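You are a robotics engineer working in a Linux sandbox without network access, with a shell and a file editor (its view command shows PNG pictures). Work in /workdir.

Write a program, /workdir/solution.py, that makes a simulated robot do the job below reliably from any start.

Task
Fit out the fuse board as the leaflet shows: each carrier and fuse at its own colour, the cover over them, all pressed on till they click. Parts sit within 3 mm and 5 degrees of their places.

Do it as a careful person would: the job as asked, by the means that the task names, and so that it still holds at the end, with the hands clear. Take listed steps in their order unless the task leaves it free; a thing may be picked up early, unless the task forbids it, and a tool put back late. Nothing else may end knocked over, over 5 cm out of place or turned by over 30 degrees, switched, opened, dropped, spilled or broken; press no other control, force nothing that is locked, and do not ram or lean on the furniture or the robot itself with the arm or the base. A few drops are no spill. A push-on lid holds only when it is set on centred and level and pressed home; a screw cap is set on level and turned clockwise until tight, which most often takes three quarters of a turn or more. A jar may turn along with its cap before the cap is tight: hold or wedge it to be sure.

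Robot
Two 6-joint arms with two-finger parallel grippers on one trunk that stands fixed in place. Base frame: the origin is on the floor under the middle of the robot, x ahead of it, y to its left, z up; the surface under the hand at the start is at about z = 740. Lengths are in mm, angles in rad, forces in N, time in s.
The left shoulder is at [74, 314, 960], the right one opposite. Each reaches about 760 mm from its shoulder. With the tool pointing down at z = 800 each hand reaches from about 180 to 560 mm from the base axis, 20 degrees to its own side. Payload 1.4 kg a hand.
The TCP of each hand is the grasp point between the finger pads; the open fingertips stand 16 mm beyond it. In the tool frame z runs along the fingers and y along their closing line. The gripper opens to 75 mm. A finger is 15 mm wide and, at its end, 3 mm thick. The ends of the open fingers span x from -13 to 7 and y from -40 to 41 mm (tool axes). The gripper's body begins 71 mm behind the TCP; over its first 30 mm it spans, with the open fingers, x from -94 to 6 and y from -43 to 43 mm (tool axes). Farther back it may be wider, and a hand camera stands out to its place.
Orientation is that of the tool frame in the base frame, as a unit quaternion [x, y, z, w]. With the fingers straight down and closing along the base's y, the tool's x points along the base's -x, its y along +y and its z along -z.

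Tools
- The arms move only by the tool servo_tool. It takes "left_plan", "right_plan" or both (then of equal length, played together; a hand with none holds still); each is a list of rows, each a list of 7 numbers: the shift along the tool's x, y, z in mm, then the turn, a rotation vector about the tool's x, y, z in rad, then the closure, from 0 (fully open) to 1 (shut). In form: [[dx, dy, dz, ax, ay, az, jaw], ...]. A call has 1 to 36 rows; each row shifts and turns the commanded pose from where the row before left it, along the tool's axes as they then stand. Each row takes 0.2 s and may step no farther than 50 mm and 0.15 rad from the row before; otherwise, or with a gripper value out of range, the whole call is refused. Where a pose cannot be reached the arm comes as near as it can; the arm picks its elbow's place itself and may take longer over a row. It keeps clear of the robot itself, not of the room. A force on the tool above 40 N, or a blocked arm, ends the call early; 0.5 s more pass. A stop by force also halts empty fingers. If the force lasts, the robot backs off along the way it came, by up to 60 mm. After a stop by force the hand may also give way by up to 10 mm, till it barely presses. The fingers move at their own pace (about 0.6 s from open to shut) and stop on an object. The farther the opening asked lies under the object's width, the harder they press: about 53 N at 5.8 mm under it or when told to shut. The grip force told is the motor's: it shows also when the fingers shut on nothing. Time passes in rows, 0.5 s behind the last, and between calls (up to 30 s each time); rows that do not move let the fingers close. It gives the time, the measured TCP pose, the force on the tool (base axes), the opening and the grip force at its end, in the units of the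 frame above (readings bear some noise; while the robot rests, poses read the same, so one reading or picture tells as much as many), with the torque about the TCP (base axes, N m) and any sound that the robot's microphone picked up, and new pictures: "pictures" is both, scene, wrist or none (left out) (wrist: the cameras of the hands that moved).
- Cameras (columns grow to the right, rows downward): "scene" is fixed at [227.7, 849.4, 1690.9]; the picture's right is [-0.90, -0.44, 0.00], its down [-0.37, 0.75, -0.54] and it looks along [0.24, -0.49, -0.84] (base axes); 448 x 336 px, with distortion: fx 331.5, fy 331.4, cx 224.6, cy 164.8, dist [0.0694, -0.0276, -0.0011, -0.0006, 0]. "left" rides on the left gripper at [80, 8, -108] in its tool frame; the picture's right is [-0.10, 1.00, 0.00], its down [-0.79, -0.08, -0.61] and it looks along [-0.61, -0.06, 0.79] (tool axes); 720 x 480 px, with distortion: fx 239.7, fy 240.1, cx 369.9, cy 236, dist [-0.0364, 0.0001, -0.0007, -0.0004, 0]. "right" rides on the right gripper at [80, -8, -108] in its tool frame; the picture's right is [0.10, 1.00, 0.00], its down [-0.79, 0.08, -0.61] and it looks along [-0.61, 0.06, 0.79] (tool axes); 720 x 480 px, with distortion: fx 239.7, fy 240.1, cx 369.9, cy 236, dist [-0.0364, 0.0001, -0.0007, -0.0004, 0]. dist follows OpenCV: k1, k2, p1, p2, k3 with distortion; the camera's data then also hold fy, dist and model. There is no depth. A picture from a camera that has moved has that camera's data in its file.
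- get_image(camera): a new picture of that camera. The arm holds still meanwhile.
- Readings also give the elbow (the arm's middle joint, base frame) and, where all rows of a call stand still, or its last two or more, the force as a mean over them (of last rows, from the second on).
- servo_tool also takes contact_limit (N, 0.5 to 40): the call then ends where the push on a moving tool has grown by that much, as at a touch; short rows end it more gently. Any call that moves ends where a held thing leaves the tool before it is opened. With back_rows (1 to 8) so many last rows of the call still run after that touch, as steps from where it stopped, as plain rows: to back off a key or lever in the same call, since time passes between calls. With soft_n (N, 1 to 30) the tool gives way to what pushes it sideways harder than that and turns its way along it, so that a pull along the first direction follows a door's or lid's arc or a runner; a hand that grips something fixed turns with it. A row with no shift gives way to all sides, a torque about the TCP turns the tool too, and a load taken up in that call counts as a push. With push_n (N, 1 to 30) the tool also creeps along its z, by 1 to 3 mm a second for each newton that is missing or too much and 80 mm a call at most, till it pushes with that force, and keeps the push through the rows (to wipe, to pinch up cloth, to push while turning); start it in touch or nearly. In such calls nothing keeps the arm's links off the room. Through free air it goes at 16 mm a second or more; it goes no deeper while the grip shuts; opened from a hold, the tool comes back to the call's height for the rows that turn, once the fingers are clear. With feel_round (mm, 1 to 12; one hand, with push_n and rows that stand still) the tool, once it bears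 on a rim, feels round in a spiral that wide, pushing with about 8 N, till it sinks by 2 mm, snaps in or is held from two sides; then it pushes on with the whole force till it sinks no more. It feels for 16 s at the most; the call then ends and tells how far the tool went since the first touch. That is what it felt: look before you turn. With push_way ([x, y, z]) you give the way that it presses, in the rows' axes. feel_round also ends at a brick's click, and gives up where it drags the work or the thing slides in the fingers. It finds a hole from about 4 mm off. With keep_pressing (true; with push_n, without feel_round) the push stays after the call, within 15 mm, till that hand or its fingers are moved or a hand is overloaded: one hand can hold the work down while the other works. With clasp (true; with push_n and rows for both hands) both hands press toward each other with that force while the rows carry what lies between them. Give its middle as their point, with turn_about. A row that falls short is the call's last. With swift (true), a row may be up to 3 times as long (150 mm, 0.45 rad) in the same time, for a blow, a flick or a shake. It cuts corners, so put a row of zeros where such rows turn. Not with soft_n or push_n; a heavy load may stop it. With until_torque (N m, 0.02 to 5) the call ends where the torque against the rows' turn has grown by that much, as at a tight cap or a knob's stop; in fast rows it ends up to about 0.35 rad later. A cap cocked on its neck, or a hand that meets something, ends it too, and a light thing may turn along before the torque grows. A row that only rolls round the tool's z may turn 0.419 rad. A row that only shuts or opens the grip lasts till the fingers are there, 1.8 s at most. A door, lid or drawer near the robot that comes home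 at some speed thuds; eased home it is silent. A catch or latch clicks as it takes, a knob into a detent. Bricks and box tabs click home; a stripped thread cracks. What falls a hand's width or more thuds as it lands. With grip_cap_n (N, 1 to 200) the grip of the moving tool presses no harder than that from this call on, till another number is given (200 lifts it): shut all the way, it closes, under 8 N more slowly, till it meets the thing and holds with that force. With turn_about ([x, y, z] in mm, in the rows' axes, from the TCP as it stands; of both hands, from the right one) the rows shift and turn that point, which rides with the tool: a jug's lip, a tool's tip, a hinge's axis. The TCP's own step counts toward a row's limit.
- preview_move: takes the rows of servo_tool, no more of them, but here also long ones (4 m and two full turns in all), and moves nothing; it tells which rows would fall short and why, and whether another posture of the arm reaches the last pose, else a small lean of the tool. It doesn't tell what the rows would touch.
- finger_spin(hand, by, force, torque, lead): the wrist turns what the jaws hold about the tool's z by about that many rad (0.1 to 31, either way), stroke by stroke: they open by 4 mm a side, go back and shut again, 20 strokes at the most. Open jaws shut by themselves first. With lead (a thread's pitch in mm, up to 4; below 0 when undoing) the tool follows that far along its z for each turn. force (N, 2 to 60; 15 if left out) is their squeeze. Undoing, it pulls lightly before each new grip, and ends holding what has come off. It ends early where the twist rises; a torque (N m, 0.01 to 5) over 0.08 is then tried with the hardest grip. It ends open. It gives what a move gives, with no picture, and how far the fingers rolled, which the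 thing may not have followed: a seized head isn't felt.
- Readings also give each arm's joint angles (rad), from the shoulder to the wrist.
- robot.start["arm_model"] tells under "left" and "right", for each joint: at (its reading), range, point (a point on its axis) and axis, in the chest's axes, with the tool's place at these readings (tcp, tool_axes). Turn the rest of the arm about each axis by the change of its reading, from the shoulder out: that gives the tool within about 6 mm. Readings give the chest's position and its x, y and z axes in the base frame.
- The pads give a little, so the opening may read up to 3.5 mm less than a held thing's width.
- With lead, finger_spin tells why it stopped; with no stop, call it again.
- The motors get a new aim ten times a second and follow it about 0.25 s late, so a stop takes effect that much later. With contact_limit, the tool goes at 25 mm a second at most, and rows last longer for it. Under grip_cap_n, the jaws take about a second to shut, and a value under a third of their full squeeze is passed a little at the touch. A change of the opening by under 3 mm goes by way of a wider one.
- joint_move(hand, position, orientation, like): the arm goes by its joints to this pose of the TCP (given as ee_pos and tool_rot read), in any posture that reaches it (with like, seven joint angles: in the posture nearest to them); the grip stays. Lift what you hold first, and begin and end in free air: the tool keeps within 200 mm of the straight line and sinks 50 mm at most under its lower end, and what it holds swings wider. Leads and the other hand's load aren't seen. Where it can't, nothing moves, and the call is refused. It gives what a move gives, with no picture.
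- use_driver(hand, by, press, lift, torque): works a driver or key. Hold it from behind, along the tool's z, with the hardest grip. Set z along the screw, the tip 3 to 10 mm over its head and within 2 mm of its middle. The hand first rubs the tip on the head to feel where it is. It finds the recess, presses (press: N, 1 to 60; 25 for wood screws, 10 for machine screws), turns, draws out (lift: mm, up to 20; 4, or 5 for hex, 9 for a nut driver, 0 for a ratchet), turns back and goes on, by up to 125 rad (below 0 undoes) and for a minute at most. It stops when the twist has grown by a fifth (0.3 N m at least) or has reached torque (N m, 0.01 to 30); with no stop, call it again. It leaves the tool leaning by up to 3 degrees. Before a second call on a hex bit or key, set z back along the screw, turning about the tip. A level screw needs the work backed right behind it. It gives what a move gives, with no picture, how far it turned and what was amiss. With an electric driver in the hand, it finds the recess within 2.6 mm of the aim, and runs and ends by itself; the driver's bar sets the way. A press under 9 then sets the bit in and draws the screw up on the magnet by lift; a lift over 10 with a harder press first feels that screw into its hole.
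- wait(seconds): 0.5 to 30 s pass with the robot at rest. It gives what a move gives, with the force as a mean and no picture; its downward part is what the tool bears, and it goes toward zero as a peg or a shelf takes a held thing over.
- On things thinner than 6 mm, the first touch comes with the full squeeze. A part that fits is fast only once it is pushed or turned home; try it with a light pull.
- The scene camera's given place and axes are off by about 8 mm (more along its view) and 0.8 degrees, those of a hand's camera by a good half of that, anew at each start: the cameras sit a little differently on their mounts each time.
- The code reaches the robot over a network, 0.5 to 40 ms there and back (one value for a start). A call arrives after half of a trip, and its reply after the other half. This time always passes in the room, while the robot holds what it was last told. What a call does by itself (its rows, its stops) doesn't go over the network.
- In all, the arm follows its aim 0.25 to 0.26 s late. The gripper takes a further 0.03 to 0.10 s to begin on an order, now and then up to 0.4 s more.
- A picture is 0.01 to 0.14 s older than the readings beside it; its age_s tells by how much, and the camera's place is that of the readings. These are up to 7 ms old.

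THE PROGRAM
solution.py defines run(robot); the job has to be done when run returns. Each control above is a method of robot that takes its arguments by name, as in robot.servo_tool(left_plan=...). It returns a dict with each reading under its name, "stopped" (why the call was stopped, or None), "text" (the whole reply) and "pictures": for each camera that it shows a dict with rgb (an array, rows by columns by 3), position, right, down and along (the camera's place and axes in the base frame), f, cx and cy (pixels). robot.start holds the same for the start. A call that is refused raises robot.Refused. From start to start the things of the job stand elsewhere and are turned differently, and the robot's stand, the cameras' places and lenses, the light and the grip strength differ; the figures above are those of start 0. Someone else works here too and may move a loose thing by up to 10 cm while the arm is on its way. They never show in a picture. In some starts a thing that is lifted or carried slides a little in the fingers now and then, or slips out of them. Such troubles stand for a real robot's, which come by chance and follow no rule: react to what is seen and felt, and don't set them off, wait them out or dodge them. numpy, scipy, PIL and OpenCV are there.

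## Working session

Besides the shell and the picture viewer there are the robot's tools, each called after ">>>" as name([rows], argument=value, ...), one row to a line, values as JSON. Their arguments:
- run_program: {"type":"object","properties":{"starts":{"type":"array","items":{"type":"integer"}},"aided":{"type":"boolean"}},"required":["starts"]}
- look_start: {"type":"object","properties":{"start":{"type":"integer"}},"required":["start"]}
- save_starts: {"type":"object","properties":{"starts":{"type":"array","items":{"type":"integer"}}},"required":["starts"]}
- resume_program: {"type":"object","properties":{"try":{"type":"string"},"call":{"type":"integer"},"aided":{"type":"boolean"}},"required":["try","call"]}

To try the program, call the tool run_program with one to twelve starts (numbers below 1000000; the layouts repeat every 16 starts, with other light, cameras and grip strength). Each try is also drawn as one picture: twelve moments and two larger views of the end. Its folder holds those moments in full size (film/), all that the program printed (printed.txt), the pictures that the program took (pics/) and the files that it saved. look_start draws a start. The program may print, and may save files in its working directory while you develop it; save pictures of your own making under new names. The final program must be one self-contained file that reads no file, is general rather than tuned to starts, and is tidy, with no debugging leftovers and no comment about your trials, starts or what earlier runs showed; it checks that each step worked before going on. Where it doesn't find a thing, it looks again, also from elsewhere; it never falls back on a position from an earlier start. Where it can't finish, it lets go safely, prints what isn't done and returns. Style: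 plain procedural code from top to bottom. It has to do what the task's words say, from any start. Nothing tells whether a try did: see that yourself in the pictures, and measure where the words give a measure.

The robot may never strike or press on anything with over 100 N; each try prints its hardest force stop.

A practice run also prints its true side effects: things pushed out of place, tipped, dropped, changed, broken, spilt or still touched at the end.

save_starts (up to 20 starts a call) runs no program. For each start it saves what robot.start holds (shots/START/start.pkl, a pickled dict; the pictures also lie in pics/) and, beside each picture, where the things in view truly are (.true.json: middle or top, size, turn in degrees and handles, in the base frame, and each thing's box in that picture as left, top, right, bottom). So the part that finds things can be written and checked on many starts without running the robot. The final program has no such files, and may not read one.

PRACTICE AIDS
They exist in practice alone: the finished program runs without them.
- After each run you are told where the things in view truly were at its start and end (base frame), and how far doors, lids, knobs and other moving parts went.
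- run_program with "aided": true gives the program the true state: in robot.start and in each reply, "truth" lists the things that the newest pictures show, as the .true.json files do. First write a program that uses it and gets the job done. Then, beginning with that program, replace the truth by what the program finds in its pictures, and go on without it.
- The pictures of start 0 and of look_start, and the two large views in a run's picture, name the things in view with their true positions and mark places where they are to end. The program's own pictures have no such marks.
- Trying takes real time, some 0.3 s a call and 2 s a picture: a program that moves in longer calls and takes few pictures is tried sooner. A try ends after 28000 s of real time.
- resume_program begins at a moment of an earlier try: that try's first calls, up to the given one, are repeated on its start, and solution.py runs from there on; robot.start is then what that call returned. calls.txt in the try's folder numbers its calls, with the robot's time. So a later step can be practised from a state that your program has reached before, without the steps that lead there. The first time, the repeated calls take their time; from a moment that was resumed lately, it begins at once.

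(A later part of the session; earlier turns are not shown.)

```bash
cd /workdir && cat p/08*.py p/09*.py p/10*.py
```

```text
# ---------------------------------------------------------------- what else stands on the table

TABLE = grid((130, 950), (-520, 920), 0, 4)
LEAFLET_LEAN = 0.47


def fixtures(world):
    board = [] if world.board is None else board_boxes(world.board)
    return board + world.leaflet + [(holder.pose, holder.half) for holder in world.holders]


def obstacles(world, *ignored):
    """Boxes for all that is known to stand on the table."""
    ignored = [*ignored, *(arm.load for arm in world.arms)]
    return fixtures(world) + [piece for part in world.parts if part.pose is not None
                              and not any(part is other for other in ignored) for piece in part_boxes(part, part.pose)]


def nearest_views(views, place):
    """The views that cover a place, the nearest last."""
    return sorted([view for view in views if in_sight(view, place[None])[0]],
                  key=lambda view: -length(view.camera[:3, 3] - place))


def track(view, part, reach):
    """Refine the pose of a resting thing. Gives the share of its outline that the picture shows there."""
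    axes = np.kron(np.eye(2), part.pose[:3, :3])
    spread = axes.T @ doubt((reach / 2, reach / 2, 0.15), (0.002, 0.002, reach / 150)) @ axes
    fit = fit_part(view, part, part.pose, spread, reach)
    dbg('   track %.2f'%fit.share,as_vector(inverse(part.pose)@fit.pose)*DEG) if part.kind!='holder' else 0  #D
    if fit.share > 0.4:
        part.pose = fit.pose
    return fit.share


def mean_over(views, images, points):
    """The mean of what the images, one for each view, show at these points; near views count most."""
    total = sum(sample(np.dstack([image * clear_mask(view), clear_mask(view)]), project(view, points))
                * (500 / length(points - view.camera[:3, 3])[..., None]) ** 4 for view, image in zip(views, images))
    return total[..., 0] / (total[..., 1] + 0.03)


def longest_run(flags):
    """The stretch of a row of shares in which they are most often above a half."""
    sums = np.r_[0, np.cumsum(flags - 0.5)]
    return slice(*np.unravel_index(np.triu(sums - sums[:, None]).argmax(), (len(sums),) * 2))


def find_table(views):
    """A tall box over the table top, which is grey from its front edge on."""
    greys = [(view.rgb.min(2) > 0.85 * view.rgb.max(2)) & (view.rgb.min(2) > 0.5 * TABLE_GREY) for view in views]
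    bare = mean_over(views, greys, TABLE)
    front = longest_run(bare[abs(TABLE[:, 0, 1] - 400) < 300].mean(0)).start
    corners = TABLE[longest_run(bare[:, front:front + 30].mean(1)), front:]
    return box(np.eye(4), corners[0, 0] - 500 * Z, corners[-1, -1] + 500 * Z)


def find_holders(world, views):
    """The two wooden holders: oblongs of their sizes that are more colourful than the table."""
    richness = [1 - view.rgb.min(2) / (view.rgb.max(2) + 1) for view in views]
    coloured, wooden = (mean_over(views, [np.interp(image, (0.12, 0.24, 0.42, 0.5), (0, 1, 1, vivid)) for image in richness],
                                  TABLE + 12 * Z) * (distance(TABLE, [world.table]) < -8) for vivid in (0.8, 0))
    for half in np.array([(100, 37.5, 7), (115, 42.5, 11)]):
        coloured[distance(TABLE, fixtures(world)) < 12] = 0
        matches = []
        for heading in np.radians(np.arange(0, 180, 3)):
            beyond = (abs(apply(pose(turn=-Z * heading), grid((-136, 137), (-136, 137), 0, 4))) - half)[..., :2]
            inner, ring = np.clip(0.5 - beyond.max(2) / 4, 0, 1), np.clip(2 - abs(beyond.max(2) - 8) / 4, 0, 1)
            inside, ends, sides = (cv2.filter2D(np.float32(image), -1, area / area.sum(), borderType=1) for image, area in
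                                   ((coloured, inner), (wooden, ring * beyond.argmin(2)), (wooden, ring * beyond.argmax(2))))
            match = inside - 0.5 * ends - 0.4 * sides
            matches.append((match.max(), heading, *TABLE.reshape(-1, 3)[match.argmax(), :2]))
        score, heading, x, y = max(matches)
        fits = []
        for shift in (0, -15, 15, -30, 30):
            holder = new_part("holder", "wood", CORNERS * half)
            holder.pose = pose((x, y, half[2]), Z * heading) @ pose(X * shift)
            shares = [track(view, holder, 10) for view in nearest_views(views, holder.pose[:3, 3])[-3:]]
            holder.pose = levelled(holder.pose, half[2])
            fits.append((sum(shares), holder))
        if score > 0.45:
            world.holders.append(max(fits, key=lambda fit: fit[0])[1])


def find_leaflet(arms, views):
    """A box for the leaning leaflet: the sheet on which both hands' cameras see the same print."""
    cells = np.array([grid((480, 1080), (-300, 780), z, 6) for z in range(40, 260, 8)])
    agreement = 1
    for arm in arms:
        own = [view for view in views if view.arm is arm]
        greys = [view.rgb.min(2) for view in own]
        details = [cv2.GaussianBlur(grey, (0, 0), 1.5) - cv2.GaussianBlur(grey, (0, 0), 6) for grey in greys]
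        agreement = agreement * mean_over(own, np.clip(details, -25, 25), cells)
    matches = []
    for heading in np.radians(np.arange(-39, 40, 3)):
        T = pose((0, 240, 0), Z * heading)
        feet = apply(T, grid((450, 1000), (-700, 700), 0, 6))
        sheet = sum(sample(layer, (feet + T[:3, 0] * z * np.tan(LEAFLET_LEAN) - cells[0, 0, 0])[..., :2] / 6)
                    for layer, z in zip(agreement, cells[:, 0, 0, 2]))
        match = cv2.GaussianBlur(cv2.blur(sheet, (1, 70)), (1, 31), 5)
        matches.append((match.max(), heading, *feet.reshape(-1, 3)[match.argmax()]))
    _, heading, *foot = max(matches)
    T = pose(foot, Z * heading)
    return [box(T @ pose(turn=Y * LEAFLET_LEAN), (-3, -230, 0), (60, 230, 300)), box(T, (70, -230, 0), (200, 230, 140))]


def search_part(world, part, views):
    """Look for a part all over the table. Its pose is None if the views do not show it."""
    marks = apply(world.board, MARKS[[i for i in range(8) if COLOURS[i % 4] == part.colour]])
    others = [piece for other in world.parts if other is not part and other.kind != "cover"
              and other.pose is not None for piece in part_boxes(other, other.pose)]
    decoys = [(T, half + 4) for T, half in others + world.leaflet] + [(pose(place), np.array([21, 21, 4])) for place in marks]
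    least, most = {"carrier": (450, 4000), "fuse": (60, 900), "cover": (300, 1400)}[part.kind]
    height, places, fits = part.rests[0][2] + mark(part)[2] + 4, [], []
    for view in views:
        pixels, areas = patches(view, part.colour)
        for pixel, area in zip(pixels, areas):
            place = on_level(view, pixel, height)[0]
            way = (place - view.camera[:3, 3]) @ view.camera[:3, :3]
            if (least < area * way[2] ** 3 / length(way) / view.focal.prod() < most
                    and distance(place, [world.table]) < 0
                    and not behind(on_level(view, pixel, height - 25), view.camera[:3, 3], decoys)[0]):
                places.append((length(way) - area / 100, place, view, pixel))
    tried = []
    for _, place, view, pixel in sorted(places, key=lambda entry: entry[0]):
        if len(tried) < 8 and all(length(place - other) > 25 for other in tried):
            tried.append(place)
            eye = view.camera[:3, 3]
            second = [other for other in nearest_views(views, place) if length(other.camera[:3, 3] - eye) > 40][-1:]
            fits.append(guess_pose(part, pixel, second + [view], fixtures(world)))
    best = max(fits, key=lambda fit: fit.score, default=None)
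    search_part.fits = fits  #D
    part.pose = best.pose if best and best.score > 0.35 else None


# ---------------------------------------------------------------- planning

# Balls (x, y, z, radius) round the hand's camera, its bracket, the finger racks, the body and the wrist.
HAND = np.array([(80, 0, -108, 24), (40, 0, -115, 22), (-8, 45, -74, 18), (-8, -45, -74, 18),
                 (-44, 0, -100, 55), (-44, 0, -160, 50)], float)
PAD = np.array([0.0, 0.0, 10.0])        # the point between the fingers at which parts are held
HALF_TURNS = pose(turn=[(0, 0, 0), (0, 0, np.pi)])
LIFT = 50.0
RELAY_COST = 2.0


def finger_balls(gap):
    """Points all over the fingers."""
    z = np.array([16, 11, 6, 0, -8, -20, -35, -54])
    backs = np.interp(z, FINGER_OUTLINE[:4, 2], FINGER_OUTLINE[:4, 0])
    thicknesses = np.interp(-z, -FINGER_OUTLINE[5:, 2], FINGER_OUTLINE[5:, 1] + 1.5)
    return np.array([(x, side * (gap / 2 + y), height, 0) for height, back, thickness in zip(z, backs, thicknesses)
                     for x in np.linspace(back, 5.5, 3) for y in (0, thickness) for side in (-1, 1)])


def part_balls(part, T):
    """Points all over the underside of a part."""
    low = min(middle[2, 3] - half[2] for middle, half in part_boxes(part, np.eye(4)))
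    points = [(x * part.half[0], y * part.half[1], low) for x in np.linspace(-1, 1, 9) for y in (-1, 0, 1)]
    return np.c_[apply(T, np.multiply(points, [1.8 if part.kind == "fuse" else 1, 1, 1])), np.zeros(len(points))]


def room(poses, balls, boxes):
    """How near the balls come to the table or to a box at each pose."""
    middles = apply(poses, balls[:, :3])
    return (np.minimum(distance(middles, boxes), middles[..., 2]) - balls[:, 3]).min(-1)


def opening_for(width):
    return min(width + 18, 75)


def holds_for(part):
    """The ways to hold a part: tool poses in its frame, its widths between the pads, and how awkward they are."""
    if part.kind == "cover":
        ways = [(heading, (0, 0, 44), 28, 0) for heading in np.arange(12) * np.pi / 12]
    elif part.kind == "fuse":
        ways = [(0, (0, 0, 5.7), 13.5, 0), (np.pi / 2, (0, 0, 5.7), 51, 1)]
    else:
        ways = [(0, (x, 0, 3.3), 26, (x / 15) ** 2) for x in (0, -10, 10, -24, 24)] + [(np.pi / 2, (0, 0, 2.5), 68, 0.8)]
    holds = [(pose(place, Z * heading) @ pose(turn=Y * (np.pi - lean)) @ pose(-PAD), width, cost + lean ** 2)
             for heading, place, width, cost in ways for lean in np.radians(np.arange(-66, 67, 6))]
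    return [np.array(column) for column in zip(*holds)]


def strain(arm, poses, boxes, widths=None):
    """How near each tool pose is to the arm's limits or to a collision; infinite where it cannot be taken."""
    poses = poses.copy()
    ease = np.minimum(slack(joints_for(arm, poses)), slack(joints_for(arm, raised(poses, LIFT))) + 0.02)
    free = np.zeros(ease.shape)
    free[ease > 0] = room(poses[ease > 0], HAND, boxes)
    for width in () if widths is None else set(widths):
        chosen = (free > 0) & (widths == width)
        free[chosen] *= room(poses[chosen], finger_balls(opening_for(width)), boxes) > -1
    return np.where(free > 0, 0.08 / (abs(ease) + 0.04) + 5 / (abs(free) + 3), np.inf)


def pick_variants(part):
    """Turns of the part that leave it as it is or that the closing fingers undo, with their costs."""
    turns = [(0, 0, 0), (0.2, 0, 0), (-0.2, 0, 0)]
    if part.kind == "carrier" and part.pose[2, 3] < 25:
        turns = list(itertools.product((0, -0.2, 0.2, -0.4, 0.4), [0], (0, -0.25, 0.25, -0.5, 0.5)))
    elif part.kind != "fuse":
        turns = turns[:1]
    return (pose(turn=turns)[:, None] @ HALF_TURNS).reshape(-1, 4, 4), np.repeat(8 * length(np.array(turns)), 2)


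def seat_variants(part):
    """The equally good poses of a seated part in the board's frame, with their costs."""
    rolls = np.radians(np.arange(-40, 41, 8)) if part.kind == "fuse" else np.zeros(1)
    return (part.seat @ pose(turn=np.outer(rolls, X))[:, None] @ HALF_TURNS).reshape(-1, 4, 4), np.repeat(rolls ** 2, 2)


def free_spots(world, part):
    """Upright poses of a part on bare table, with costs for being near the edge or other things."""
    places = grid((230, 600), (-160, 620), part.rests[0][2], 35).reshape(-1, 1, 3)
    spots = pose(places, np.outer(np.arange(12) * np.pi / 6, Z)).reshape(-1, 4, 4)
    outline = apply(raised(spots, 10), part_balls(part, np.eye(4))[:, :3])
    margin = np.minimum(distance(outline, obstacles(world, part)), -0.6 * distance(outline, [world.table])).min(1)
    return spots[margin > 12], 15 / margin[margin > 12]


def plan_step(world, part):
    """The first grasp and its goal on the easiest way to the seat, by way of up to two stops on the table."""
    boxes = obstacles(world, part)
    holds, widths, awkwardness = holds_for(part)
    variants, variant_costs = pick_variants(part)
    seats, seat_costs = seat_variants(part)
    picks = [strain(arm, part.pose @ variants[:, None] @ holds, boxes, widths) + variant_costs[:, None] + awkwardness
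             for arm in world.arms]
    ends = np.array([1.5 * strain(arm, world.board @ seats[:, None] @ holds, boxes, widths) + seat_costs[:, None]
                     + 0.5 * awkwardness for arm in world.arms])
    ends[..., (widths > 20) & (part.kind == "fuse")] = np.inf
    totals = np.min(picks, 1, keepdims=True) + ends
    if totals.min() > RELAY_COST + 1.5:
        spots, spot_costs = free_spots(world, part)
        stops = np.array([strain(arm, spots[:, None] @ holds, boxes) for arm in world.arms])
        onward = ends
        for _ in range(2):
            rest = (stops + awkwardness + onward.min(1, keepdims=True)).min((0, 2), initial=np.inf)
            onward = np.concatenate([ends, stops + (rest + spot_costs + RELAY_COST)[:, None]], 1)
        totals = np.min(picks, 1, keepdims=True) + onward
    if totals.min() == np.inf:
        raise Trouble("no grasp is within reach")
    side, goal, hold = np.unravel_index(totals.argmin(), totals.shape)
    return SimpleNamespace(arm=world.arms[side], hold=holds[hold], width=widths[hold],
                           cost=totals.min(),  #D
                           variant=variants[picks[side][:, hold].argmin()],
                           seat=seats[goal] if goal < len(seats) else None,
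                           spot=spots[goal - len(seats)] if goal >= len(seats) else None)


# ---------------------------------------------------------------- getting about and looking

TUCKED = np.array([0, -0.45, 1.75, 1.3, 0, 0])      # drawn in, with the camera overlooking the table
PARKING = {"left": 0.7, "right": -0.3}
OUTLOOKS = {"left": (0.9, 0.3, -0.2, -0.7), "right": (-0.1, 0.4, 0.9)}


def tucked(swing):
    return np.r_[swing, TUCKED[1:]]


def eased_path(arm, stops):
    """Joint values, a row each, through these stops, with a gentle start and end."""
    spans = np.maximum(abs(np.diff(stops, axis=0)).max(1) / 0.11,
                       length(np.diff(tool_at(arm, stops)[:, :3, 3], axis=0)) / 35)
    reached = np.r_[0, np.cumsum(spans + 1e-6)]
    steps = (1 - np.cos(np.linspace(0, np.pi, int(1.5 * reached[-1]) + 4)[1:])) / 2 * reached[-1]
    return np.stack([np.interp(steps, reached, joint) for joint in stops.T], 1)


def travel(world, arm, goal, gap=None):
    """Go to these joints, drawing the arm in on the way as far as it takes to clear everything."""
    for other in world.arms:
        if other is not arm and not other.parked:
            park(world, other)
    arm.parked = False
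    balls = np.vstack([HAND, finger_balls(max(arm.gap, gap or 0))] + ([part_balls(arm.load, arm.grip)] if arm.load else []))
    for share in (0, 0.05, 0.1, 0.2, 0.35, 0.6, 1):
        path = eased_path(arm, np.array([arm.q, *(q + share * (tucked(q[0]) - q) for q in (arm.q, goal)), goal]))
        free = room(tool_at(arm, path), balls, obstacles(world))
        if free.min() > min(20, free[0] - 2, free[-1] - 2):
            break
    if not follow(arm, path, gap=gap):
        raise Trouble("the arm was stopped on its way")


def park(world, arm):
    if not arm.parked:
        arm.parked = True
        travel(world, arm, tucked(PARKING[arm.name]))
        arm.parked = True


def look(arm):
    """A view from the hand camera, once the arm has come to rest."""
    for _ in range(5):
        before = arm.q
        play(arm, [arm.aim], picture=True)
        if abs(arm.q - before).max() < 0.0015:
            break
    return new_view(arm, arm.reply["pictures"][arm.name])


def look_at(world, arm, place, away, roll, lean=0.0):
    """A view with the fingers pointing at a place, as nearly as may be from so far away, so rolled and leant."""
    choices = np.array(list(itertools.product(away + np.arange(0, 400, 20), roll * np.array([1, 0.7, 0.4, 0]),
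                                              np.arange(0, 1.25, 0.1))))
    heading = np.arctan2(*(place - arm.base[:3, 3])[1::-1])
    poses = (pose(place, Z * heading) @ pose(turn=np.outer(np.pi - choices[:, 2], Y))
             @ pose(np.outer(choices[:, 0], -Z), np.outer(choices[:, 1], Z)))
    q = joints_for(arm, poses)
    usable = (slack(q) > 0.03) & (q[:, 2] > 0.7) & (room(poses, np.r_[HAND, finger_balls(75)[::7]], obstacles(world)) > 30)
    costs = np.where(usable, abs(choices - [away, roll, lean]) @ [0.01, 1.5, 0.7], np.inf)
    travel(world, arm, q[costs.argmin()] if usable.any() else tucked(heading), None if arm.load else 75)
    return look(arm)


def look_around(world, offset=0.0):
    """Views of the whole table from both hands."""
    views = []
    for arm in world.arms:
        for swing in OUTLOOKS[arm.name]:
            travel(world, arm, tucked(swing) + offset * np.array([0.5, 1, -0.5, 0, 0, 1]), None if arm.load else 75)
            views.append(look(arm))
    return views


def board_sightings(views):
    """The views that show the board, each with the board's pose as its camera has it."""
    for view in views:
        fit = search_board(view)
        if fit:
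            view.board, view.spread = inverse(view.camera) @ fit.pose, fit.spread
            yield view


def get_bearings(world):
    """Calibrate the cameras and the arms, and find the table and all that is on it."""
    for arm in world.arms:
        follow(arm, eased_path(arm, np.array([arm.q, tucked(arm.q[0]), tucked(PARKING[arm.name])])), gap=75)
        arm.parked = True
    views = look_around(world)
    for arm in world.arms:
        calibrate_camera(arm, [view for view in views if view.arm is arm])
    sightings = list(board_sightings(views)) or list(board_sightings(look_around(world, 0.25)))
    if not sightings:
        raise Trouble("the board is not to be seen")
    for arm in [*world.arms[::-1], None]:
        calibrate(world, sightings)
        for view in views:
            view.camera = tool_at(view.arm, view.q) @ view.arm.mount
        world.table, world.leaflet = find_table(views), find_leaflet(world.arms, views)
        if arm:
            sightings += board_sightings([look_at(world, arm, world.board[:3, 3] + 30 * Z, *stance)
                                          for stance in ((170, 0, 0.6), (130, -1.2, 0.2), (120, 0, 0), (130, 1.2, 0.2))])
    find_things(world, views)


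def find_things(world, views):
    """Find the holders and all parts that are not yet seated."""
    world.holders = []
    find_holders(world, views)
    loose = [part for part in world.parts if not part.seated]
    for part in loose:
        part.pose = None
    for part in loose:
        search_part(world, part, views)


def move_board(world, T):
    """Note where the board stands now, with all that is seated on it."""
    if length(as_vector(inverse(world.board) @ levelled(T, 0)) * [1, 1, 1, 100, 100, 100]) > 6:
        world.board = levelled(T, 0)
    for part in world.parts:
        if part.seated:
            part.pose = world.board @ part.seat


def survey(world):
    """Look over the whole table afresh, from other places than last time."""
    world.surveys += 1
    views = look_around(world, 0.12 * (world.surveys % 3))
    fits = [search_board(view, seated_boxes(world)) for view in views]
    if any(fits):
        move_board(world, max(filter(None, fits), key=lambda fit: fit.hits).pose)
    find_things(world, views)


def seated_boxes(world):
    return [piece for part in world.parts if part.seated and part.kind != "cover" for piece in part_boxes(part, part.pose)]


def inspect(world, part):
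    """Find a part's pose from two close views."""
    if part.pose is None:
        raise Trouble("it is not to be seen")
    place = apply(part.pose, [mark(part)])[0]
    arm = min(world.arms, key=lambda arm: length(place - arm.base[:3, 3]) + 100 * arm.parked)
    rolls = sorted((-0.8, 0.8), key=lambda roll: abs(roll - arm.q[5]))
    search_part(world, part, [look_at(world, arm, place, 100, roll) for roll in rolls])
    if part.pose is None:
        raise Trouble("it is no longer where it was")
```

```bash
cd /workdir && cat p/11*.py p/12*.py; cat build.py src/debug.py show.sh t39.py dev.py
```

```text
# ---------------------------------------------------------------- handling the parts

# Heights above its seat at which a part is lined up on its way down, and at which it first touches.
STAGES = {"carrier": (40, 21, 14), "fuse": (34, 14, 7), "cover": (72, 42, 25, 18)}
FOOT = {"carrier": -21, "fuse": 0, "cover": -30}


def lowering(arm, depth):
    """The turn of the shoulder alone that lowers the fingers so far."""
    return np.eye(6)[1] * depth / -jacobian(arm, arm.q, apply(tool_at(arm, arm.q), [PAD])[0])[2, 1]


def hovering(arm, T, height):
    """The pose from which the shoulder alone lowers the tool to T."""
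    return tool_at(arm, reachable(arm, T) - lowering(arm, height))


def touch_down(arm, depth):
    """Lower the hand by the shoulder alone, softly, till it rests on something at most so far below."""
    step = lowering(arm, depth)
    play(arm, [arm.q + lead(arm, arm.q, step) + share * step for share in (0, 0.25, 0.5, 0.75, 1, 1)])


def press(arm, force):
    """Press straight down with the robot's own force control, then take the force off again."""
    rows = [[0, 0, 0, 0, 0, 0, arm.jaw]] * 30
    way = (tool_at(arm, arm.q)[:3, :3].T @ -Z).tolist()
    take_readings(arm, arm.robot.servo_tool(**{arm.name + "_plan": rows}, push_n=force, push_way=way))
    note('press',arm)  #D
    arm.command, arm.aim = read_pose(arm), arm.q
    take_readings(arm, arm.robot.joint_move(hand=arm.name, position=list(arm.reply[arm.name + "_ee_pos"]),
                                            orientation=list(arm.reply[arm.name + "_tool_rot"]),
                                            like=list(arm.reply[arm.name + "_joint angles"])))
    note('resync',arm)  #D


def set_gap(arm, gap):
    play(arm, [arm.aim] * 5, gap=gap)


def rise(arm, height):
    """Lift the hand straight up, or along the shoulder's arc where that is out of reach."""
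    goal = raised(tool_at(arm, arm.q), height)
    if slack(joints_for(arm, goal)) > -0.02:
        return glide(arm, goal, 5)
    return follow(arm, eased_path(arm, np.array([arm.q, arm.q - np.eye(6)[1] * height / 500])))


def texture(view):
    shade = np.log(view.rgb + 30)
    return cv2.GaussianBlur(shade, (0, 0), 0.8) - cv2.GaussianBlur(shade, (0, 0), 3)


def fit_grip(arm):
    """Find by its outline how the load sits between the fingers, and keep the picture."""
    view, part = look(arm), arm.load
    across = np.r_[unit(np.cross(arm.mount[:3, 3] - arm.grip[:3, 3], Y)), 0, 0, 0]
    axes = np.kron(np.eye(2), arm.grip[:3, :3])
    spread = axes.T @ (doubt((0.05, 0.5, 0.05), (0.003, 0.001, 0.006)) + 2 * np.outer(across, across)) @ axes
    if part.kind == "cover":
        spread += doubt(1, (0.01, 0.01, 0.04))
    fit = fit_part(view, part, tool_at(arm, arm.q) @ arm.grip, spread, 4)
    dbg('   grip share %.2f'%fit.share,'change',as_vector(inverse(tool_at(arm, arm.q)@arm.grip)@fit.pose)*DEG)  #D
    arm.grip, arm.grip_view = inverse(tool_at(arm, arm.q)) @ fit.pose, view


def check_grip(arm, view):
    """Follow a load that slides or turns between the fingers, by comparing it with the kept picture."""
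    if arm.gap < arm.width - 5:
        raise Trouble("it slipped out of the fingers")
    kept, tool = arm.grip_view, tool_at(arm, arm.grip_view.q)
    cube = np.random.default_rng(0).normal(size=(1500, 3))
    cube /= abs(cube).max(1, keepdims=True)
    boxes = part_boxes(arm.load, tool @ arm.grip)[arm.load.kind == "cover":]
    skin = np.vstack([apply(T, cube[:int(25 * half.sum())] * (half + 0.01)) for T, half in boxes])
    skin = skin[in_sight(kept, skin, boxes)]
    slides = grid((-10, 10.1), (-2, 2.1), 0, 0.25).reshape(-1, 3)
    across = unit(np.cross(arm.mount[:3, 3] - PAD, Y))
    moves = pose(PAD + slides[:, :1] * across, slides[:, 1:2] * Y / 8) @ pose(-PAD)
    shown = sample(texture(view), project(kept, apply(tool @ moves @ inverse(tool), skin))).reshape(len(moves), -1)
    matches = unit(shown) @ unit(sample(texture(kept), project(kept, skin)).ravel())
    best = (matches - 0.03 * np.minimum(abs(slides), 0.5).sum(1)).argmax()
    if slides[best].any() or matches[best]<.7: dbg('   SLIDE',slides[best][:2]*[1,57.3/8],'%.2f %.2f'%(matches[len(moves)//2],matches[best]))  #D
    if matches[best] < 0.35:
        raise Trouble("it has shifted between the fingers")
    if slides[best].any():
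        arm.grip, arm.grip_view = moves[best] @ arm.grip, view


def pick_up(world, part, step):
    """Grasp a part, looking at it again on the way down, and lift it."""
    arm, grasp = step.arm, step.variant @ step.hold
    travel(world, arm, np.clip(joints_for(arm, raised(part.pose @ grasp, LIFT)), LOWEST, HIGHEST), opening_for(step.width))
    above = 22 if part.kind == "cover" else 15
    for reach in (8, 4, 3, 3):
        if track(look(arm), part, reach) < 0.45:
            raise Trouble("it is no longer where it was")
        goal = raised(part.pose @ grasp, above)
        if reach == 8:
            glide(arm, goal)
        elif settle(arm, goal, PAD, 1.5, rounds=1):
            break
        settle(arm, goal, PAD, 1.0)
    glide(arm, part.pose @ grasp, 4)
    if part.kind == "fuse":
        touch_down(arm, 12)
    else:
        settle(arm, part.pose @ grasp, PAD, 1.3, height=0.9, rounds=4)
    miss = as_vector(inverse(part.pose @ grasp) @ tool_at(arm, arm.q))
    note('at grasp %s'%(miss*DEG),arm)  #D
    set_gap(arm, 0)
    note('shut',arm)  #D
    if not step.width - 4 < arm.gap < step.width + 2.5:
        raise Trouble("the fingers did not close on it squarely")
    arm.load, arm.width, arm.grip = part, step.width, inverse(step.hold @ pose(miss[:3] * [1, 0, 1], miss[3:] * Y))
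    fit_grip(arm)
    rise(arm, LIFT)
    check_grip(arm, look(arm))


def let_go(arm):
    """Open the fingers and take the hand up and away."""
    if arm.load:
        arm.load.pose, arm.load = tool_at(arm, arm.q) @ arm.grip, None
    play(arm, [arm.q] * 2)
    set_gap(arm, opening_for(arm.gap))
    rise(arm, LIFT)


def set_down(world, arm, spot):
    """Stand the load on the table."""
    goal = spot @ inverse(arm.grip)
    travel(world, arm, reachable(arm, raised(goal, LIFT)))
    glide(arm, raised(goal, 6))
    settle(arm, raised(goal, 6), PAD, 2.0, rounds=2)
    touch_down(arm, 16)
    let_go(arm)


def reachable(arm, T):
    q = joints_for(arm, T)
    if slack(q) < -0.03:
        raise Trouble("a pose is out of reach")
    return q


def sight_board(world, arm):
    """Where the board is for the hand, from a picture that also shows the load."""
    view = look(arm)
    check_grip(arm, view)
    boxes = seated_boxes(world) + part_boxes(arm.load, tool_at(arm, arm.q) @ arm.grip)[arm.load.kind == "cover":]
    fit = (fit_board(view, world.board, doubt(4, 0.012), (10, 6, 4, 3, 2), [(T, half + 1) for T, half in boxes])
           or search_board(view, boxes))
    if not fit or length(fit.pose[:3, 3] - world.board[:3, 3]) > 15:
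        raise Trouble("the board is no longer where it was")
    compare(world,arm,view,fit)  #D
    return fit.pose


def line_up(world, arm, landing):
    """Bring the load to just over a pose on the board, checking by eye till it is there."""
    for _ in range(5):
        over = hovering(arm, sight_board(world, arm) @ landing @ inverse(arm.grip), 5)
        if settle(arm, over, foot(arm), 0.85, arm.load.half[0], rounds=1):
            break
        settle(arm, over, foot(arm), 0.6, arm.load.half[0], rounds=5)


def foot(arm):
    """The middle of the load's underside, in the tool's frame."""
    return apply(arm.grip, [FOOT[arm.load.kind] * Z])[0]


def offset_from(world, arm, place):
    """How far the load's foot is seen to be from where it is at a pose on the board."""
    wanted = sight_board(world, arm) @ place @ inverse(arm.grip)
    return (apply(tool_at(arm, arm.q), [foot(arm)]) - apply(wanted, [foot(arm)]))[0]


def press_home(world, arm, seat):
    """Press the load till it clicks. If it is nearly home but does not, take hold of it higher up."""
    clicks = arm.clicks
    for force in (24, 30):
        push(arm, foot(arm), -15 * Z)
        note('push',arm)  #D
        if arm.clicks == clicks:
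            press(arm, force)
        if arm.clicks > clicks or offset_from(world, arm, seat)[2] > 4.5 or force == 30:
            return
        held = tool_at(arm, arm.q) @ arm.grip
        set_gap(arm, arm.width + 6)
        settle(arm, raised(tool_at(arm, arm.q), 2), PAD, 1.0, height=1, rounds=3)
        set_gap(arm, 0)
        arm.grip[::2, 3] = (inverse(tool_at(arm, arm.q)) @ held)[::2, 3]
        fit_grip(arm)


def seat_load(world, arm, seat):
    """Line the load up over its seat, feel that it goes in, and press it on till it clicks."""
    part, clicks = arm.load, arm.clicks
    *stages, touch = STAGES[part.kind]
    STATE.seat=seat  #D
    travel(world, arm, reachable(arm, raised(world.board @ seat @ inverse(arm.grip), stages[0])))
    for height in stages[1:]:
        glide(arm, raised(sight_board(world, arm) @ seat @ inverse(arm.grip), height), 4)
    for shift in (0, 0, 1.2, -1.2, 0, 2.4, -2.4):
        landing = raised(seat @ pose(X * shift), touch)
        line_up(world, arm, landing)
        touch_down(arm, 13)
        if part.kind != "fuse":
            push(arm, foot(arm), -7 * Z)
        miss = offset_from(world, arm, landing)
        # Where the load rests on top, its height is known, and with it its distance from the camera.
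        sight = unit(arm.mount[:3, 3] - arm.grip[:3, 3])
        error = sight * np.clip(-miss[2] / (tool_at(arm, arm.q)[2, :3] @ sight), -5, 5)
        entered = miss[2] < -3.5
        dbg('landed',miss,'corrected',miss+tool_at(arm, arm.q)[:3, :3] @ error)  #D
        if not entered:
            arm.grip[:3, 3] += error
        if arm.clicks == clicks and (entered or length(miss + tool_at(arm, arm.q)[:3, :3] @ error) < 1):
            press_home(world, arm, seat)
        if arm.clicks > clicks:
            offset_from(world,arm,seat); dbg('seated')  #D
            part.seated = True
            let_go(arm)
            return move_board(world, world.board)
        glide(arm, raised(sight_board(world, arm) @ seat @ inverse(arm.grip), stages[-1]), 4)
    raise Trouble("it did not click home")


# ---------------------------------------------------------------- the job

def put_aside(world, arm):
    """Stand the load on the easiest free spot of the table."""
    spots, costs = free_spots(world, arm.load)
    costs += strain(arm, spots @ inverse(arm.grip), obstacles(world))
    set_down(world, arm, spots[(costs + length(spots[:, :3, 3] - tool_at(arm, arm.q)[:3, 3]) / 500).argmin()])


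def clear_hands(world):
    """After trouble: bring both hands up and empty."""
    for arm in world.arms:
        if arm.load and arm.gap > arm.width - 5:
            rise(arm, LIFT)
            put_aside(world, arm)
        elif not arm.parked:
            let_go(arm)


def fit_out(world, part):
    """Bring one part to its seat, looking afresh whenever something goes wrong."""
    for _ in range(8):
        try:
            inspect(world, part)
            step = plan_step(world, part)
            show_step(world,part,step)  #D
            pick_up(world, part, step)
            if step.seat is not None:
                return seat_load(world, step.arm, step.seat)
            set_down(world, step.arm, step.spot)
        except Trouble as trouble:
            print(f"{part.name}: {trouble}; looking again")
            on_trouble(world,part,trouble)  #D
            clear_hands(world)
            survey(world)
    raise Trouble(f"the {part.name} could not be seated")


def run(robot):
    world = SimpleNamespace(arms=[new_arm(robot, "left", 1), new_arm(robot, "right", -1)], board=None, leaflet=[],
                            holders=[], surveys=0, parts=[*map(new_carrier, range(4)), *map(new_fuse, range(4)), new_cover()])
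    try:
        world=restore(world,robot)  #D
        if world.board is None:  #D
            get_bearings(world)  #D
        #F get_bearings(world)
        for part in world.parts:
            if part.seated: continue  #D
            checkpoint(world,part)  #D
            fit_out(world, part)
    except (Trouble, robot.Refused) as trouble:
        print(f"Giving up: {trouble}. Not seated:", ", ".join(part.name for part in world.parts if not part.seated))
    for arm in world.arms:
        park(world, arm)
import sys,glob,re,base64,zlib
o=dict(a.split('=') for a in sys.argv[1:] if '=' in a)
s=''.join(open(f).read() for f in sorted(glob.glob('/workdir/p/*.py')))
if 'final' in sys.argv:
    s=''.join(l.replace('#F ','') for l in s.splitlines(True) if not l.rstrip().endswith('#D'))
    s=re.sub(r'\n+(# -{20})',r'\n\n\n\1',s)
else:
    s+=open('/workdir/src/debug.py').read()+'\nMAX_PARTS=%s; MAX_TROUBLE=%s; RESUME=None\n'%(o.get('parts',99),o.get('trouble',6))
    if 'ck' in o: s+='RESUME=%r; RESUME_CALL=%s\n'%(base64.b64encode(zlib.compress(open(o['ck'],'rb').read())),re.findall(r'ck(\d+)',o['ck'])[0])
    if 'at' in o:
        import pickle
        r,c=o['at'].split(':'); v=[v for v in pickle.load(open('/workdir/runs/%s/views.pkl'%r,'rb')) if v.call==int(c)][0]
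        s+='RESUME=%r; RESUME_CALL=%s\n'%(base64.b64encode(zlib.compress(pickle.dumps(v.world))),c)
    if 'exp' in o: s+=open(o['exp']).read()
open('/workdir/solution.py','w').write(s); compile(s,'solution.py','exec'); print(len(s.splitlines()),'lines')

import builtins,pickle,base64,time,copy,traceback,zlib
np.set_printoptions(suppress=True,precision=1,linewidth=220)
LOG=open('dev.txt','w'); DEG=np.array([1,1,1,57.3,57.3,57.3]); STATE=SimpleNamespace(calls=0,pics=0,views=[],world=None,t0=time.time(),done=0)
def dbg(*a): builtins.print('%d/%d'%(STATE.calls,STATE.pics),*a,file=LOG,flush=True)
def note(tag,arm):
    r=arm.reply; dbg(tag,'pad',apply(tool_at(arm,arm.q),[PAD])[0],'F',r[arm.name+'_wrist_force'],'gap',arm.gap,r['stopped'] or '',r.get('heard') or '',[l[:230] for l in r['text'].split('\n') if not l.startswith(('left_','right_','left joints','right joints','chest','time_s','heard'))] or '')
def tname(p): return 'clear fuse cover' if p.kind=='cover' else p.colour+(' fuse carrier' if p.kind=='carrier' else ' fuse')
def compare(world,arm,view,fit):
    seat=STATE.seat; p=arm.load; S=fit.pose@levelled(seat,seat[2,3]); P=tool_at(arm,arm.q)@arm.grip
    e=np.r_[(inverse(S)@P)[:3,3],as_vector(inverse(fit.pose@seat)@P)[3:]]*DEG; t={t['name']:t for t in arm.reply.get('truth',[])}; s=''
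    if tname(p) in t and 'slate fuse board' in t:
        b=t['slate fuse board']; B=pose([*b['centre'][:2],740],Z*np.radians(b['yaw']))@pose(Y*9.5)@levelled(seat,seat[2,3]); x=t[tname(p)]
        s='true %s yaw %.0f tilt %s'%(apply(inverse(B),[x['centre']])[0]-13*Z*(p.kind=='cover'),(x['yaw']-b['yaw']+90)%180-90,x['tilt'])
    dbg('  off seat',e,s,'board %d %.2f'%(fit.hits,fit.share),fit.pose[:3,3]-world.board[:3,3])
def show_step(world,p,st):
    v=as_vector(st.variant if st.variant[0,0]>0 else st.variant@HALF_TURNS[1])[3:]
    dbg('==',p.name,as_vector(p.pose)[:3],'tilt %.0f'%np.degrees(np.arccos(p.pose[2,2])),'score',sorted([round(float(f.score),2) for f in search_part.fits])[::-1][:2],st.arm.name,'lean %.0f width %.0f x %.0f cost %.1f'%(np.degrees(np.arcsin(-st.hold[2,0])),st.width,apply(st.hold,[PAD])[0,0],st.cost),v if length(v)>.01 else '','seat roll %.0f'%np.degrees(np.arccos(st.seat[2,2])) if st.seat is not None else st.spot[:3,3])
def on_trouble(world,p,t):
    dbg('!!',p.name,t,[a.reply['stopped'] for a in world.arms]); STATE.troubles=getattr(STATE,'troubles',0)+1
    if STATE.troubles>MAX_TROUBLE: raise KeyboardInterrupt
def plain(world):
    w=copy.copy(world); w.parts=[SimpleNamespace(pose=p.pose,seated=p.seated) for p in world.parts]
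    w.holders=[SimpleNamespace(pose=h.pose,half=h.half) for h in world.holders]
    w.arms=[SimpleNamespace(**{**vars(a),'robot':None,'reply':None,'grip_view':getattr(getattr(a,'grip_view',None),'pic',None),'load':None if a.load is None else [p is a.load for p in world.parts].index(True)}) for a in world.arms]
    return copy.deepcopy(w)
def revive(w,robot=None):
    parts=[*map(new_carrier,range(4)),*map(new_fuse,range(4)),new_cover()]
    for p,s in zip(parts,w.parts): vars(p).update(vars(s))
    w.parts=parts
    for a in w.arms:
        a.robot=robot; a.load=None if a.load is None else parts[a.load]
        if robot: a.reply=robot.start
    return w
def checkpoint(world,part):
    pickle.dump(plain(world),open('ck%d.pkl'%STATE.calls,'wb')); dbg('#### checkpoint',part.name,'real %.0f cpu %.0f'%(time.time()-STATE.t0,time.process_time()))
    STATE.done+=1
    if STATE.done>MAX_PARTS: raise KeyboardInterrupt
def restore(world,robot):
    if RESUME: world=revive(pickle.loads(zlib.decompress(base64.b64decode(RESUME))),robot); STATE.calls=RESUME_CALL
    STATE.world=world
    for a in world.arms:
        if a.load: a.grip_view=new_view(a,robot.start['pictures'][a.name])
    return world
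_new_view=new_view
def new_view(arm,picture):
    v=_new_view(arm,picture); x=SimpleNamespace(**{**vars(v),'rgb':None,'arm':arm.name}); x.pic=v.pic=STATE.pics; x.call=STATE.calls
    x.where=[f.name for f in traceback.extract_stack()][-3]; x.truth=arm.reply.get('truth'); x.world=plain(STATE.world); STATE.views.append(x); return v
class Counted:
    def __init__(s,r): s.r=r; s.start=r.start; s.Refused=r.Refused
    def __getattr__(s,n):
        def f(**kw):
            r=getattr(s.r,n)(**kw); STATE.calls+=1; STATE.pics+=bool(r.get('pictures'))
            if r.get('stopped') or r.get('heard'): dbg('   >>',n,(r.get('stopped') or '')[:150],r.get('heard') or '')
            return r
        return f
_run=run
def run(robot):
    try: _run(Counted(robot))
    except KeyboardInterrupt: pass
    except Exception: dbg(traceback.format_exc()[-900:]); builtins.print(traceback.format_exc()[-150:])
    finally: pickle.dump(STATE.views,open('views.pkl','wb')); dbg('end real %.0f cpu %.0f'%(time.time()-STATE.t0,time.process_time()))
#!/bin/bash
# brief log: keeps the 'off seat' line only before 'landed' or 'seated'
for d in "$@"; do echo "--- $d"; grep -v "nudge\|shut\|checkpoint\|track\|snap$\|resync" runs/$d/dev.txt | awk '/off seat/{p=$0;next} /seated$/{print p;next} {print}' | sed 's/pad \[[^]]*\]//; s/board [0-9]* \(0\...\).*/b\1/' | tr -s ' ' | cut -c1-${W:-140}; done
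from dev import *
if os.path.exists('v/a.png'): os.remove('v/a.png')
ims=[]; size=int(sys.argv[1]); R=float(sys.argv[2])
for arg in sys.argv[3:]:
    r,ii=arg.split(':'); V=views_of(r); K=sorted(V)
    for i in ii.split(','):
        i=min(K,key=lambda k:abs(k-int(i)-.1)); v=open_view(V[i]); a=v.arm; n=open_view(V[K[min(K.index(i)+1,len(K)-1)]])
        pad=apply(tool_at(a,v.q),[PAD*(11 if v.where=='look_at' else 1)])[0]
        if a.load is None:
            k=min(range(9),key=lambda k:1e9 if v.world.parts[k].pose is None else length(v.world.parts[k].pose[:3,3]-pad)); p=v.world.parts[k]; T=p.pose if n.world.parts[k].pose is None else n.world.parts[k].pose
        else: p=a.load; T=tool_at(a,v.q)@(n.arm.grip if n.arm.load else a.grip)
        ims+=[crop(v,project(v,T[:3,3]),R,size,[outline_px(v,p,T)],text='%s %d %s'%(r[-2:],i,v.where))]
sheet(ims,1400//size)
import glob,pickle,sys,os
for f in sorted(glob.glob('/workdir/p/0*.py'))+sorted(glob.glob('/workdir/p/1*.py')): exec(compile(open(f).read(),f,'exec'))
np.set_printoptions(suppress=True,precision=2,linewidth=220)
LOGS=sorted(glob.glob('runs/022*/log.pkl')+glob.glob('runs/014*/log.pkl'),key=lambda f:int(f.split('start')[1].split('/')[0]))
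def load(f):
    st,log=pickle.load(open(f,'rb')); robot=SimpleNamespace(start=st)
    arms={'left':new_arm(robot,'left',1),'right':new_arm(robot,'right',-1)}; V=[]
    for i,e in enumerate(log):
        if e['r'].get('pictures'):
            a=arms[e['h']]; take_readings(a,e['r']); v=new_view(a,e['r']['pictures'][e['h']]); v.tag=e['tag']; v.i=i; v.lead=e['qs'][-1]-a.q
            v.truth={t['name']:t for t in e['r'].get('truth',[])}; V.append(v)
    return arms,V
def sheet(ims,cols,name='v/a.png'):
    ims=list(ims)
    while len(ims)%cols: ims.append(ims[0]*0)
    cv2.imwrite(name,np.vstack([np.hstack(ims[i:i+cols]) for i in range(0,len(ims),cols)])[...,::-1])
def crop(v,c,r,size=360,pts=(),text='',img=None):
    s=size/(2*r); M=np.array([[s,0,size/2-s*c[0]],[0,s,size/2-s*c[1]]]); im=cv2.warpAffine(np.uint8(np.clip(v.rgb,0,255)) if img is None else img,M,(size,size),flags=cv2.INTER_CUBIC)
    for P,col in zip(pts,[(255,0,255),(0,255,255),(255,255,255)]):
        for u in np.reshape(P,(-1,2)): cv2.circle(im,tuple(np.int32((M@np.r_[u,1])*8)),8,col,-1,cv2.LINE_AA,3)
    cv2.putText(im,text,(3,13),0,.45,(255,0,255),1); return im
def ready(f):
    "calibrated views; truth mapped into the calibrated frame"
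    arms,V=load(f); c='cal/'+f.split('/')[1]+'.pkl'; os.makedirs('cal',exist_ok=True); w=SimpleNamespace(arms=list(arms.values()))
    for a in w.arms:
        calibrate_camera(a,[v for v in V if v.tag=='survey' and v.arm is a])
        for v in V:
            if v.arm is a and v.tag!='survey': v.rgb*=a.balance
    if not os.path.exists(c):
        W=[]
        for v in V:
            v.camera=tool_at(v.arm,v.q)@v.arm.mount
            if v.tag in('survey','board'):
                fit=search_board(v)
                if fit: v.board=inverse(v.camera)@fit.pose; v.spread=fit.spread; W.append(v)
        calibrate(w,W); print(f,len(W),np.sqrt((w.misses[28:]**2).mean()).round(2),[(a.zero*1000).round() for a in w.arms])
        pickle.dump((w.board,[(a.base,a.zero,a.mount) for a in w.arms]),open(c,'wb'))
    w.board,A=pickle.load(open(c,'rb'))
    for a,(b,z,m) in zip(w.arms,A): a.base,a.zero,a.mount=b,z,m
    t=[v.truth['slate fuse board'] for v in V if 'slate fuse board' in v.truth][0]
    w.G=w.board@inverse(pose([*t['centre'][:2],0],Z*np.radians(t['yaw']))@pose(Y*9.5))
    for v in V:
        v.camera=tool_at(v.arm,v.q)@v.arm.mount; v.clear=None
        v.true={n:w.G@pose(np.array(t['centre'])-740*Z,Z*np.radians(t['yaw'])) for n,t in v.truth.items()}
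    return w,V
def tname(p): return 'clear fuse cover' if p.kind=='cover' else p.colour+(' fuse carrier' if p.kind=='carrier' else ' fuse')
def scene(f):
    w,V=ready(f); U=[v for v in V if v.tag in('survey',)]; w.holders=[]; w.table=find_table(U); w.leaflet=find_leaflet(w.arms,U); find_holders(w,U)
    w.parts=[*map(new_carrier,range(4)),*map(new_fuse,range(4)),new_cover()]
    return w,V,U
def dbg(*a): print(*a)
DEG=np.array([1,1,1,57.3,57.3,57.3])
def views_of(run):
    run=glob.glob('/workdir/runs/'+run)[0]; V=pickle.load(open(run+'/views.pkl','rb')); files=[f for f in sorted(glob.glob(run+'/pics/*.png')) if not os.path.basename(f).startswith('000')]
    for v in V: v.file=files[v.pic-1+len(files)-V[-1].pic]
    return {v.pic:v for v in V}
def open_view(v):
    if v.rgb is not None: return v
    w=v.world; parts=[*map(new_carrier,range(4)),*map(new_fuse,range(4)),new_cover()]
    for p,s in zip(parts,w.parts): vars(p).update(vars(s))
    w.parts=parts
    for a in w.arms: a.load=None if a.load is None else parts[a.load]
    v.arm=[a for a in w.arms if a.name==v.arm][0]; v.rgb=cv2.imread(v.file)[...,::-1]*v.arm.balance; v.true={t['name']:t for t in v.truth or []}
    return v
def outline_px(v,p,T): return project(v,apply(T,part_outline(p,(inverse(T)@v.camera)[:3,3])[0]))
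```

```bash
cd /workdir && ls runs | tail -8; ls runs/030_start8; bash show.sh 030_start8 | sed -n '/green fuse/,$p' | head -90
```

```text
024_start8
025_start12
025_start8
026_start8
027_start8
028_start8
029_start8
030_start8
calls.txt
ck108.pkl
ck137.pkl
ck174.pkl
ck247.pkl
ck353.pkl
ck78.pkl
dev.txt
film
film.png
pics
printed.txt
solution.py
views.pkl
179/41 == green fuse [364.6 0.1 21. ] tilt 0 score [0.85] left lean 12 width 14 x 0 cost 0.6 seat roll 8
191/45 at grasp [ 2.6 0.8 6. -0.4 0.7 0. ] F [-6.3, 6.3, 5.7] gap 31.5 
193/46 grip share 0.81 change [-1.4 0.1 -1.5 0. 0. -0. ]
195/47 SLIDE [0. 0.] 0.61 0.61
197/48 SLIDE [0.2 0. ] 0.48 0.50
203/51 SLIDE [0. 0.] 0.65 0.65
203/51 landed [ 1.1 -0.1 1.4] corrected [ 2.4 -0.6 0. ]
204/52 SLIDE [0. 0.] 0.66 0.66
206/53 SLIDE [0. 0.] 0.67 0.67
211/55 SLIDE [0. 0.] 0.59 0.59
211/55 landed [ 0.4 -0.2 1. ] corrected [ 1.3 -0.6 0. ]
212/56 SLIDE [0. 0.] 0.60 0.60
220/60 SLIDE [0. 0.] 0.63 0.63
220/60 landed [-0.3 0.3 0.6] corrected [0.2 0.1 0. ]
221/60 push F [-6.1, -0.3, 17.3] gap 12.4 
222/60 press F [-0.7, 0.0, 25.9] gap 12.4 
225/62 SLIDE [ 0. -5.4] 0.34 0.59
229/63 grip share 0.62 change [ 0.8 -0.1 0.6 -0. 0. 0. ]
230/63 push F [2.5, -0.4, 17.4] gap 12.7 
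231/63 press F [-0.1, -0.3, 32.5] gap 12.7 
242/69 landed [-0.3 0. -0.8] corrected [-0.9 0.3 0. ]
243/69 push F [-1.8, 0.6, 15.7] gap 12.7 snap 
244/70 SLIDE [-0.5 0. ] 0.75 0.78
244/70 off seat [-2.1 -0.2 1.3 -0.8 0.8 -0.6] true [-1.1 -0.1 0. ] yaw 0 tilt 1 b0.97
253/73 == yellow fuse [ 259. -113.1 7. ] tilt 0 score [0.79] left lean 12 width 14 x 0 cost 0.6 seat roll 8
262/76 at grasp [ 4.4 -0.3 0.3 -0.5 1.1 0.5] F [-3.9, 8.9, 2.2] gap 31.5 
264/77 grip share 0.63 change [-0.7 -0. -0.7 0. -0. -0. ]
266/78 SLIDE [0. 0.] 0.63 0.63
269/80 SLIDE [0. 0.] 0.64 0.64
271/81 SLIDE [0.2 0. ] 0.55 0.56
279/83 SLIDE [0. 0.] 0.62 0.62
311/90 landed [ 1.5 -0.9 2.4] corrected [ 3.3 -1.7 0. ]
321/93 SLIDE [0. 0.] 0.69 0.69
329/96 landed [-0.8 0.3 -0.6] corrected [-1.3 0.5 -0. ]
345/104 landed [-0.7 0.2 -0.1] corrected [-0.8 0.2 0. ]
346/104 push F [-3.2, 0.4, 13.5] gap 12.5 
347/104 press F [-1.1, -0.7, 26.2] gap 12.6 snap 
350/106 SLIDE [ 0. -3.6] 0.65 0.76
350/106 off seat [ 0.2 0. -0.3 0.8 -0.9 -0.5] true [-0.3 -0.3 0. ] yaw 0 tilt 8 b0.95
357/108 == red fuse [269.7 147.9 7. ] tilt 0 score [0.85] left lean 6 width 14 x 0 cost 0.6 seat roll 8
365/110 at grasp [ 4.4 0.8 6.6 -0.6 1.5 0.1] F [-4.0, 3.2, 10.5] gap 32.0 
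367/111 grip share 1.00 change [-0.6 0.1 -0.5 0. 0. -0. ]
371/113 SLIDE [0. 0.] 0.47 0.47
373/114 SLIDE [ 2.2 -12.5] 0.25 0.48
380/115 SLIDE [-0.2 0. ] 0.77 0.81
409/119 landed [ 0.2 0.5 -0.1] corrected [0.1 0.5 0. ]
410/119 push F [-7.6, 2.9, 17.9] gap 12.6 
411/119 press F [-0.5, -0.2, 25.2] gap 12.6 
413/120 SLIDE [6. 0.] 0.16 0.52
419/121 grip share 0.03 change [-0.4 0. -0.2 0. 0. 0. ]
420/121 push F [-5.0, 1.1, 17.3] gap 12.8 
421/121 press F [-2.0, -0.3, 31.2] gap 12.8 
426/124 SLIDE [-6.5 -3.6] 0.36 0.58
436/127 SLIDE [-0.2 -1.8] 0.71 0.73
436/127 landed [ 0.9 -0.4 2. ] corrected [ 1.8 -0.7 0. ]
437/128 !! red fuse a pose is out of reach [None, None]
466/138 == red fuse [333.5 260.6 7. ] tilt 0 score [0.81] left lean 12 width 14 x 0 cost 0.6 seat roll 0
473/140 at grasp [ 2.6 2. 5.1 -1.4 0.7 0.4] F [-5.9, 1.4, 9.9] gap 31.4 
475/141 grip share 0.79 change [-0.5 0.1 -0.5 0. 0. -0. ]
479/143 SLIDE [0.2 0. ] 0.15 0.16
479/143 !! red fuse it has shifted between the fingers [None, None]
479/143 end real 929 cpu 25
```

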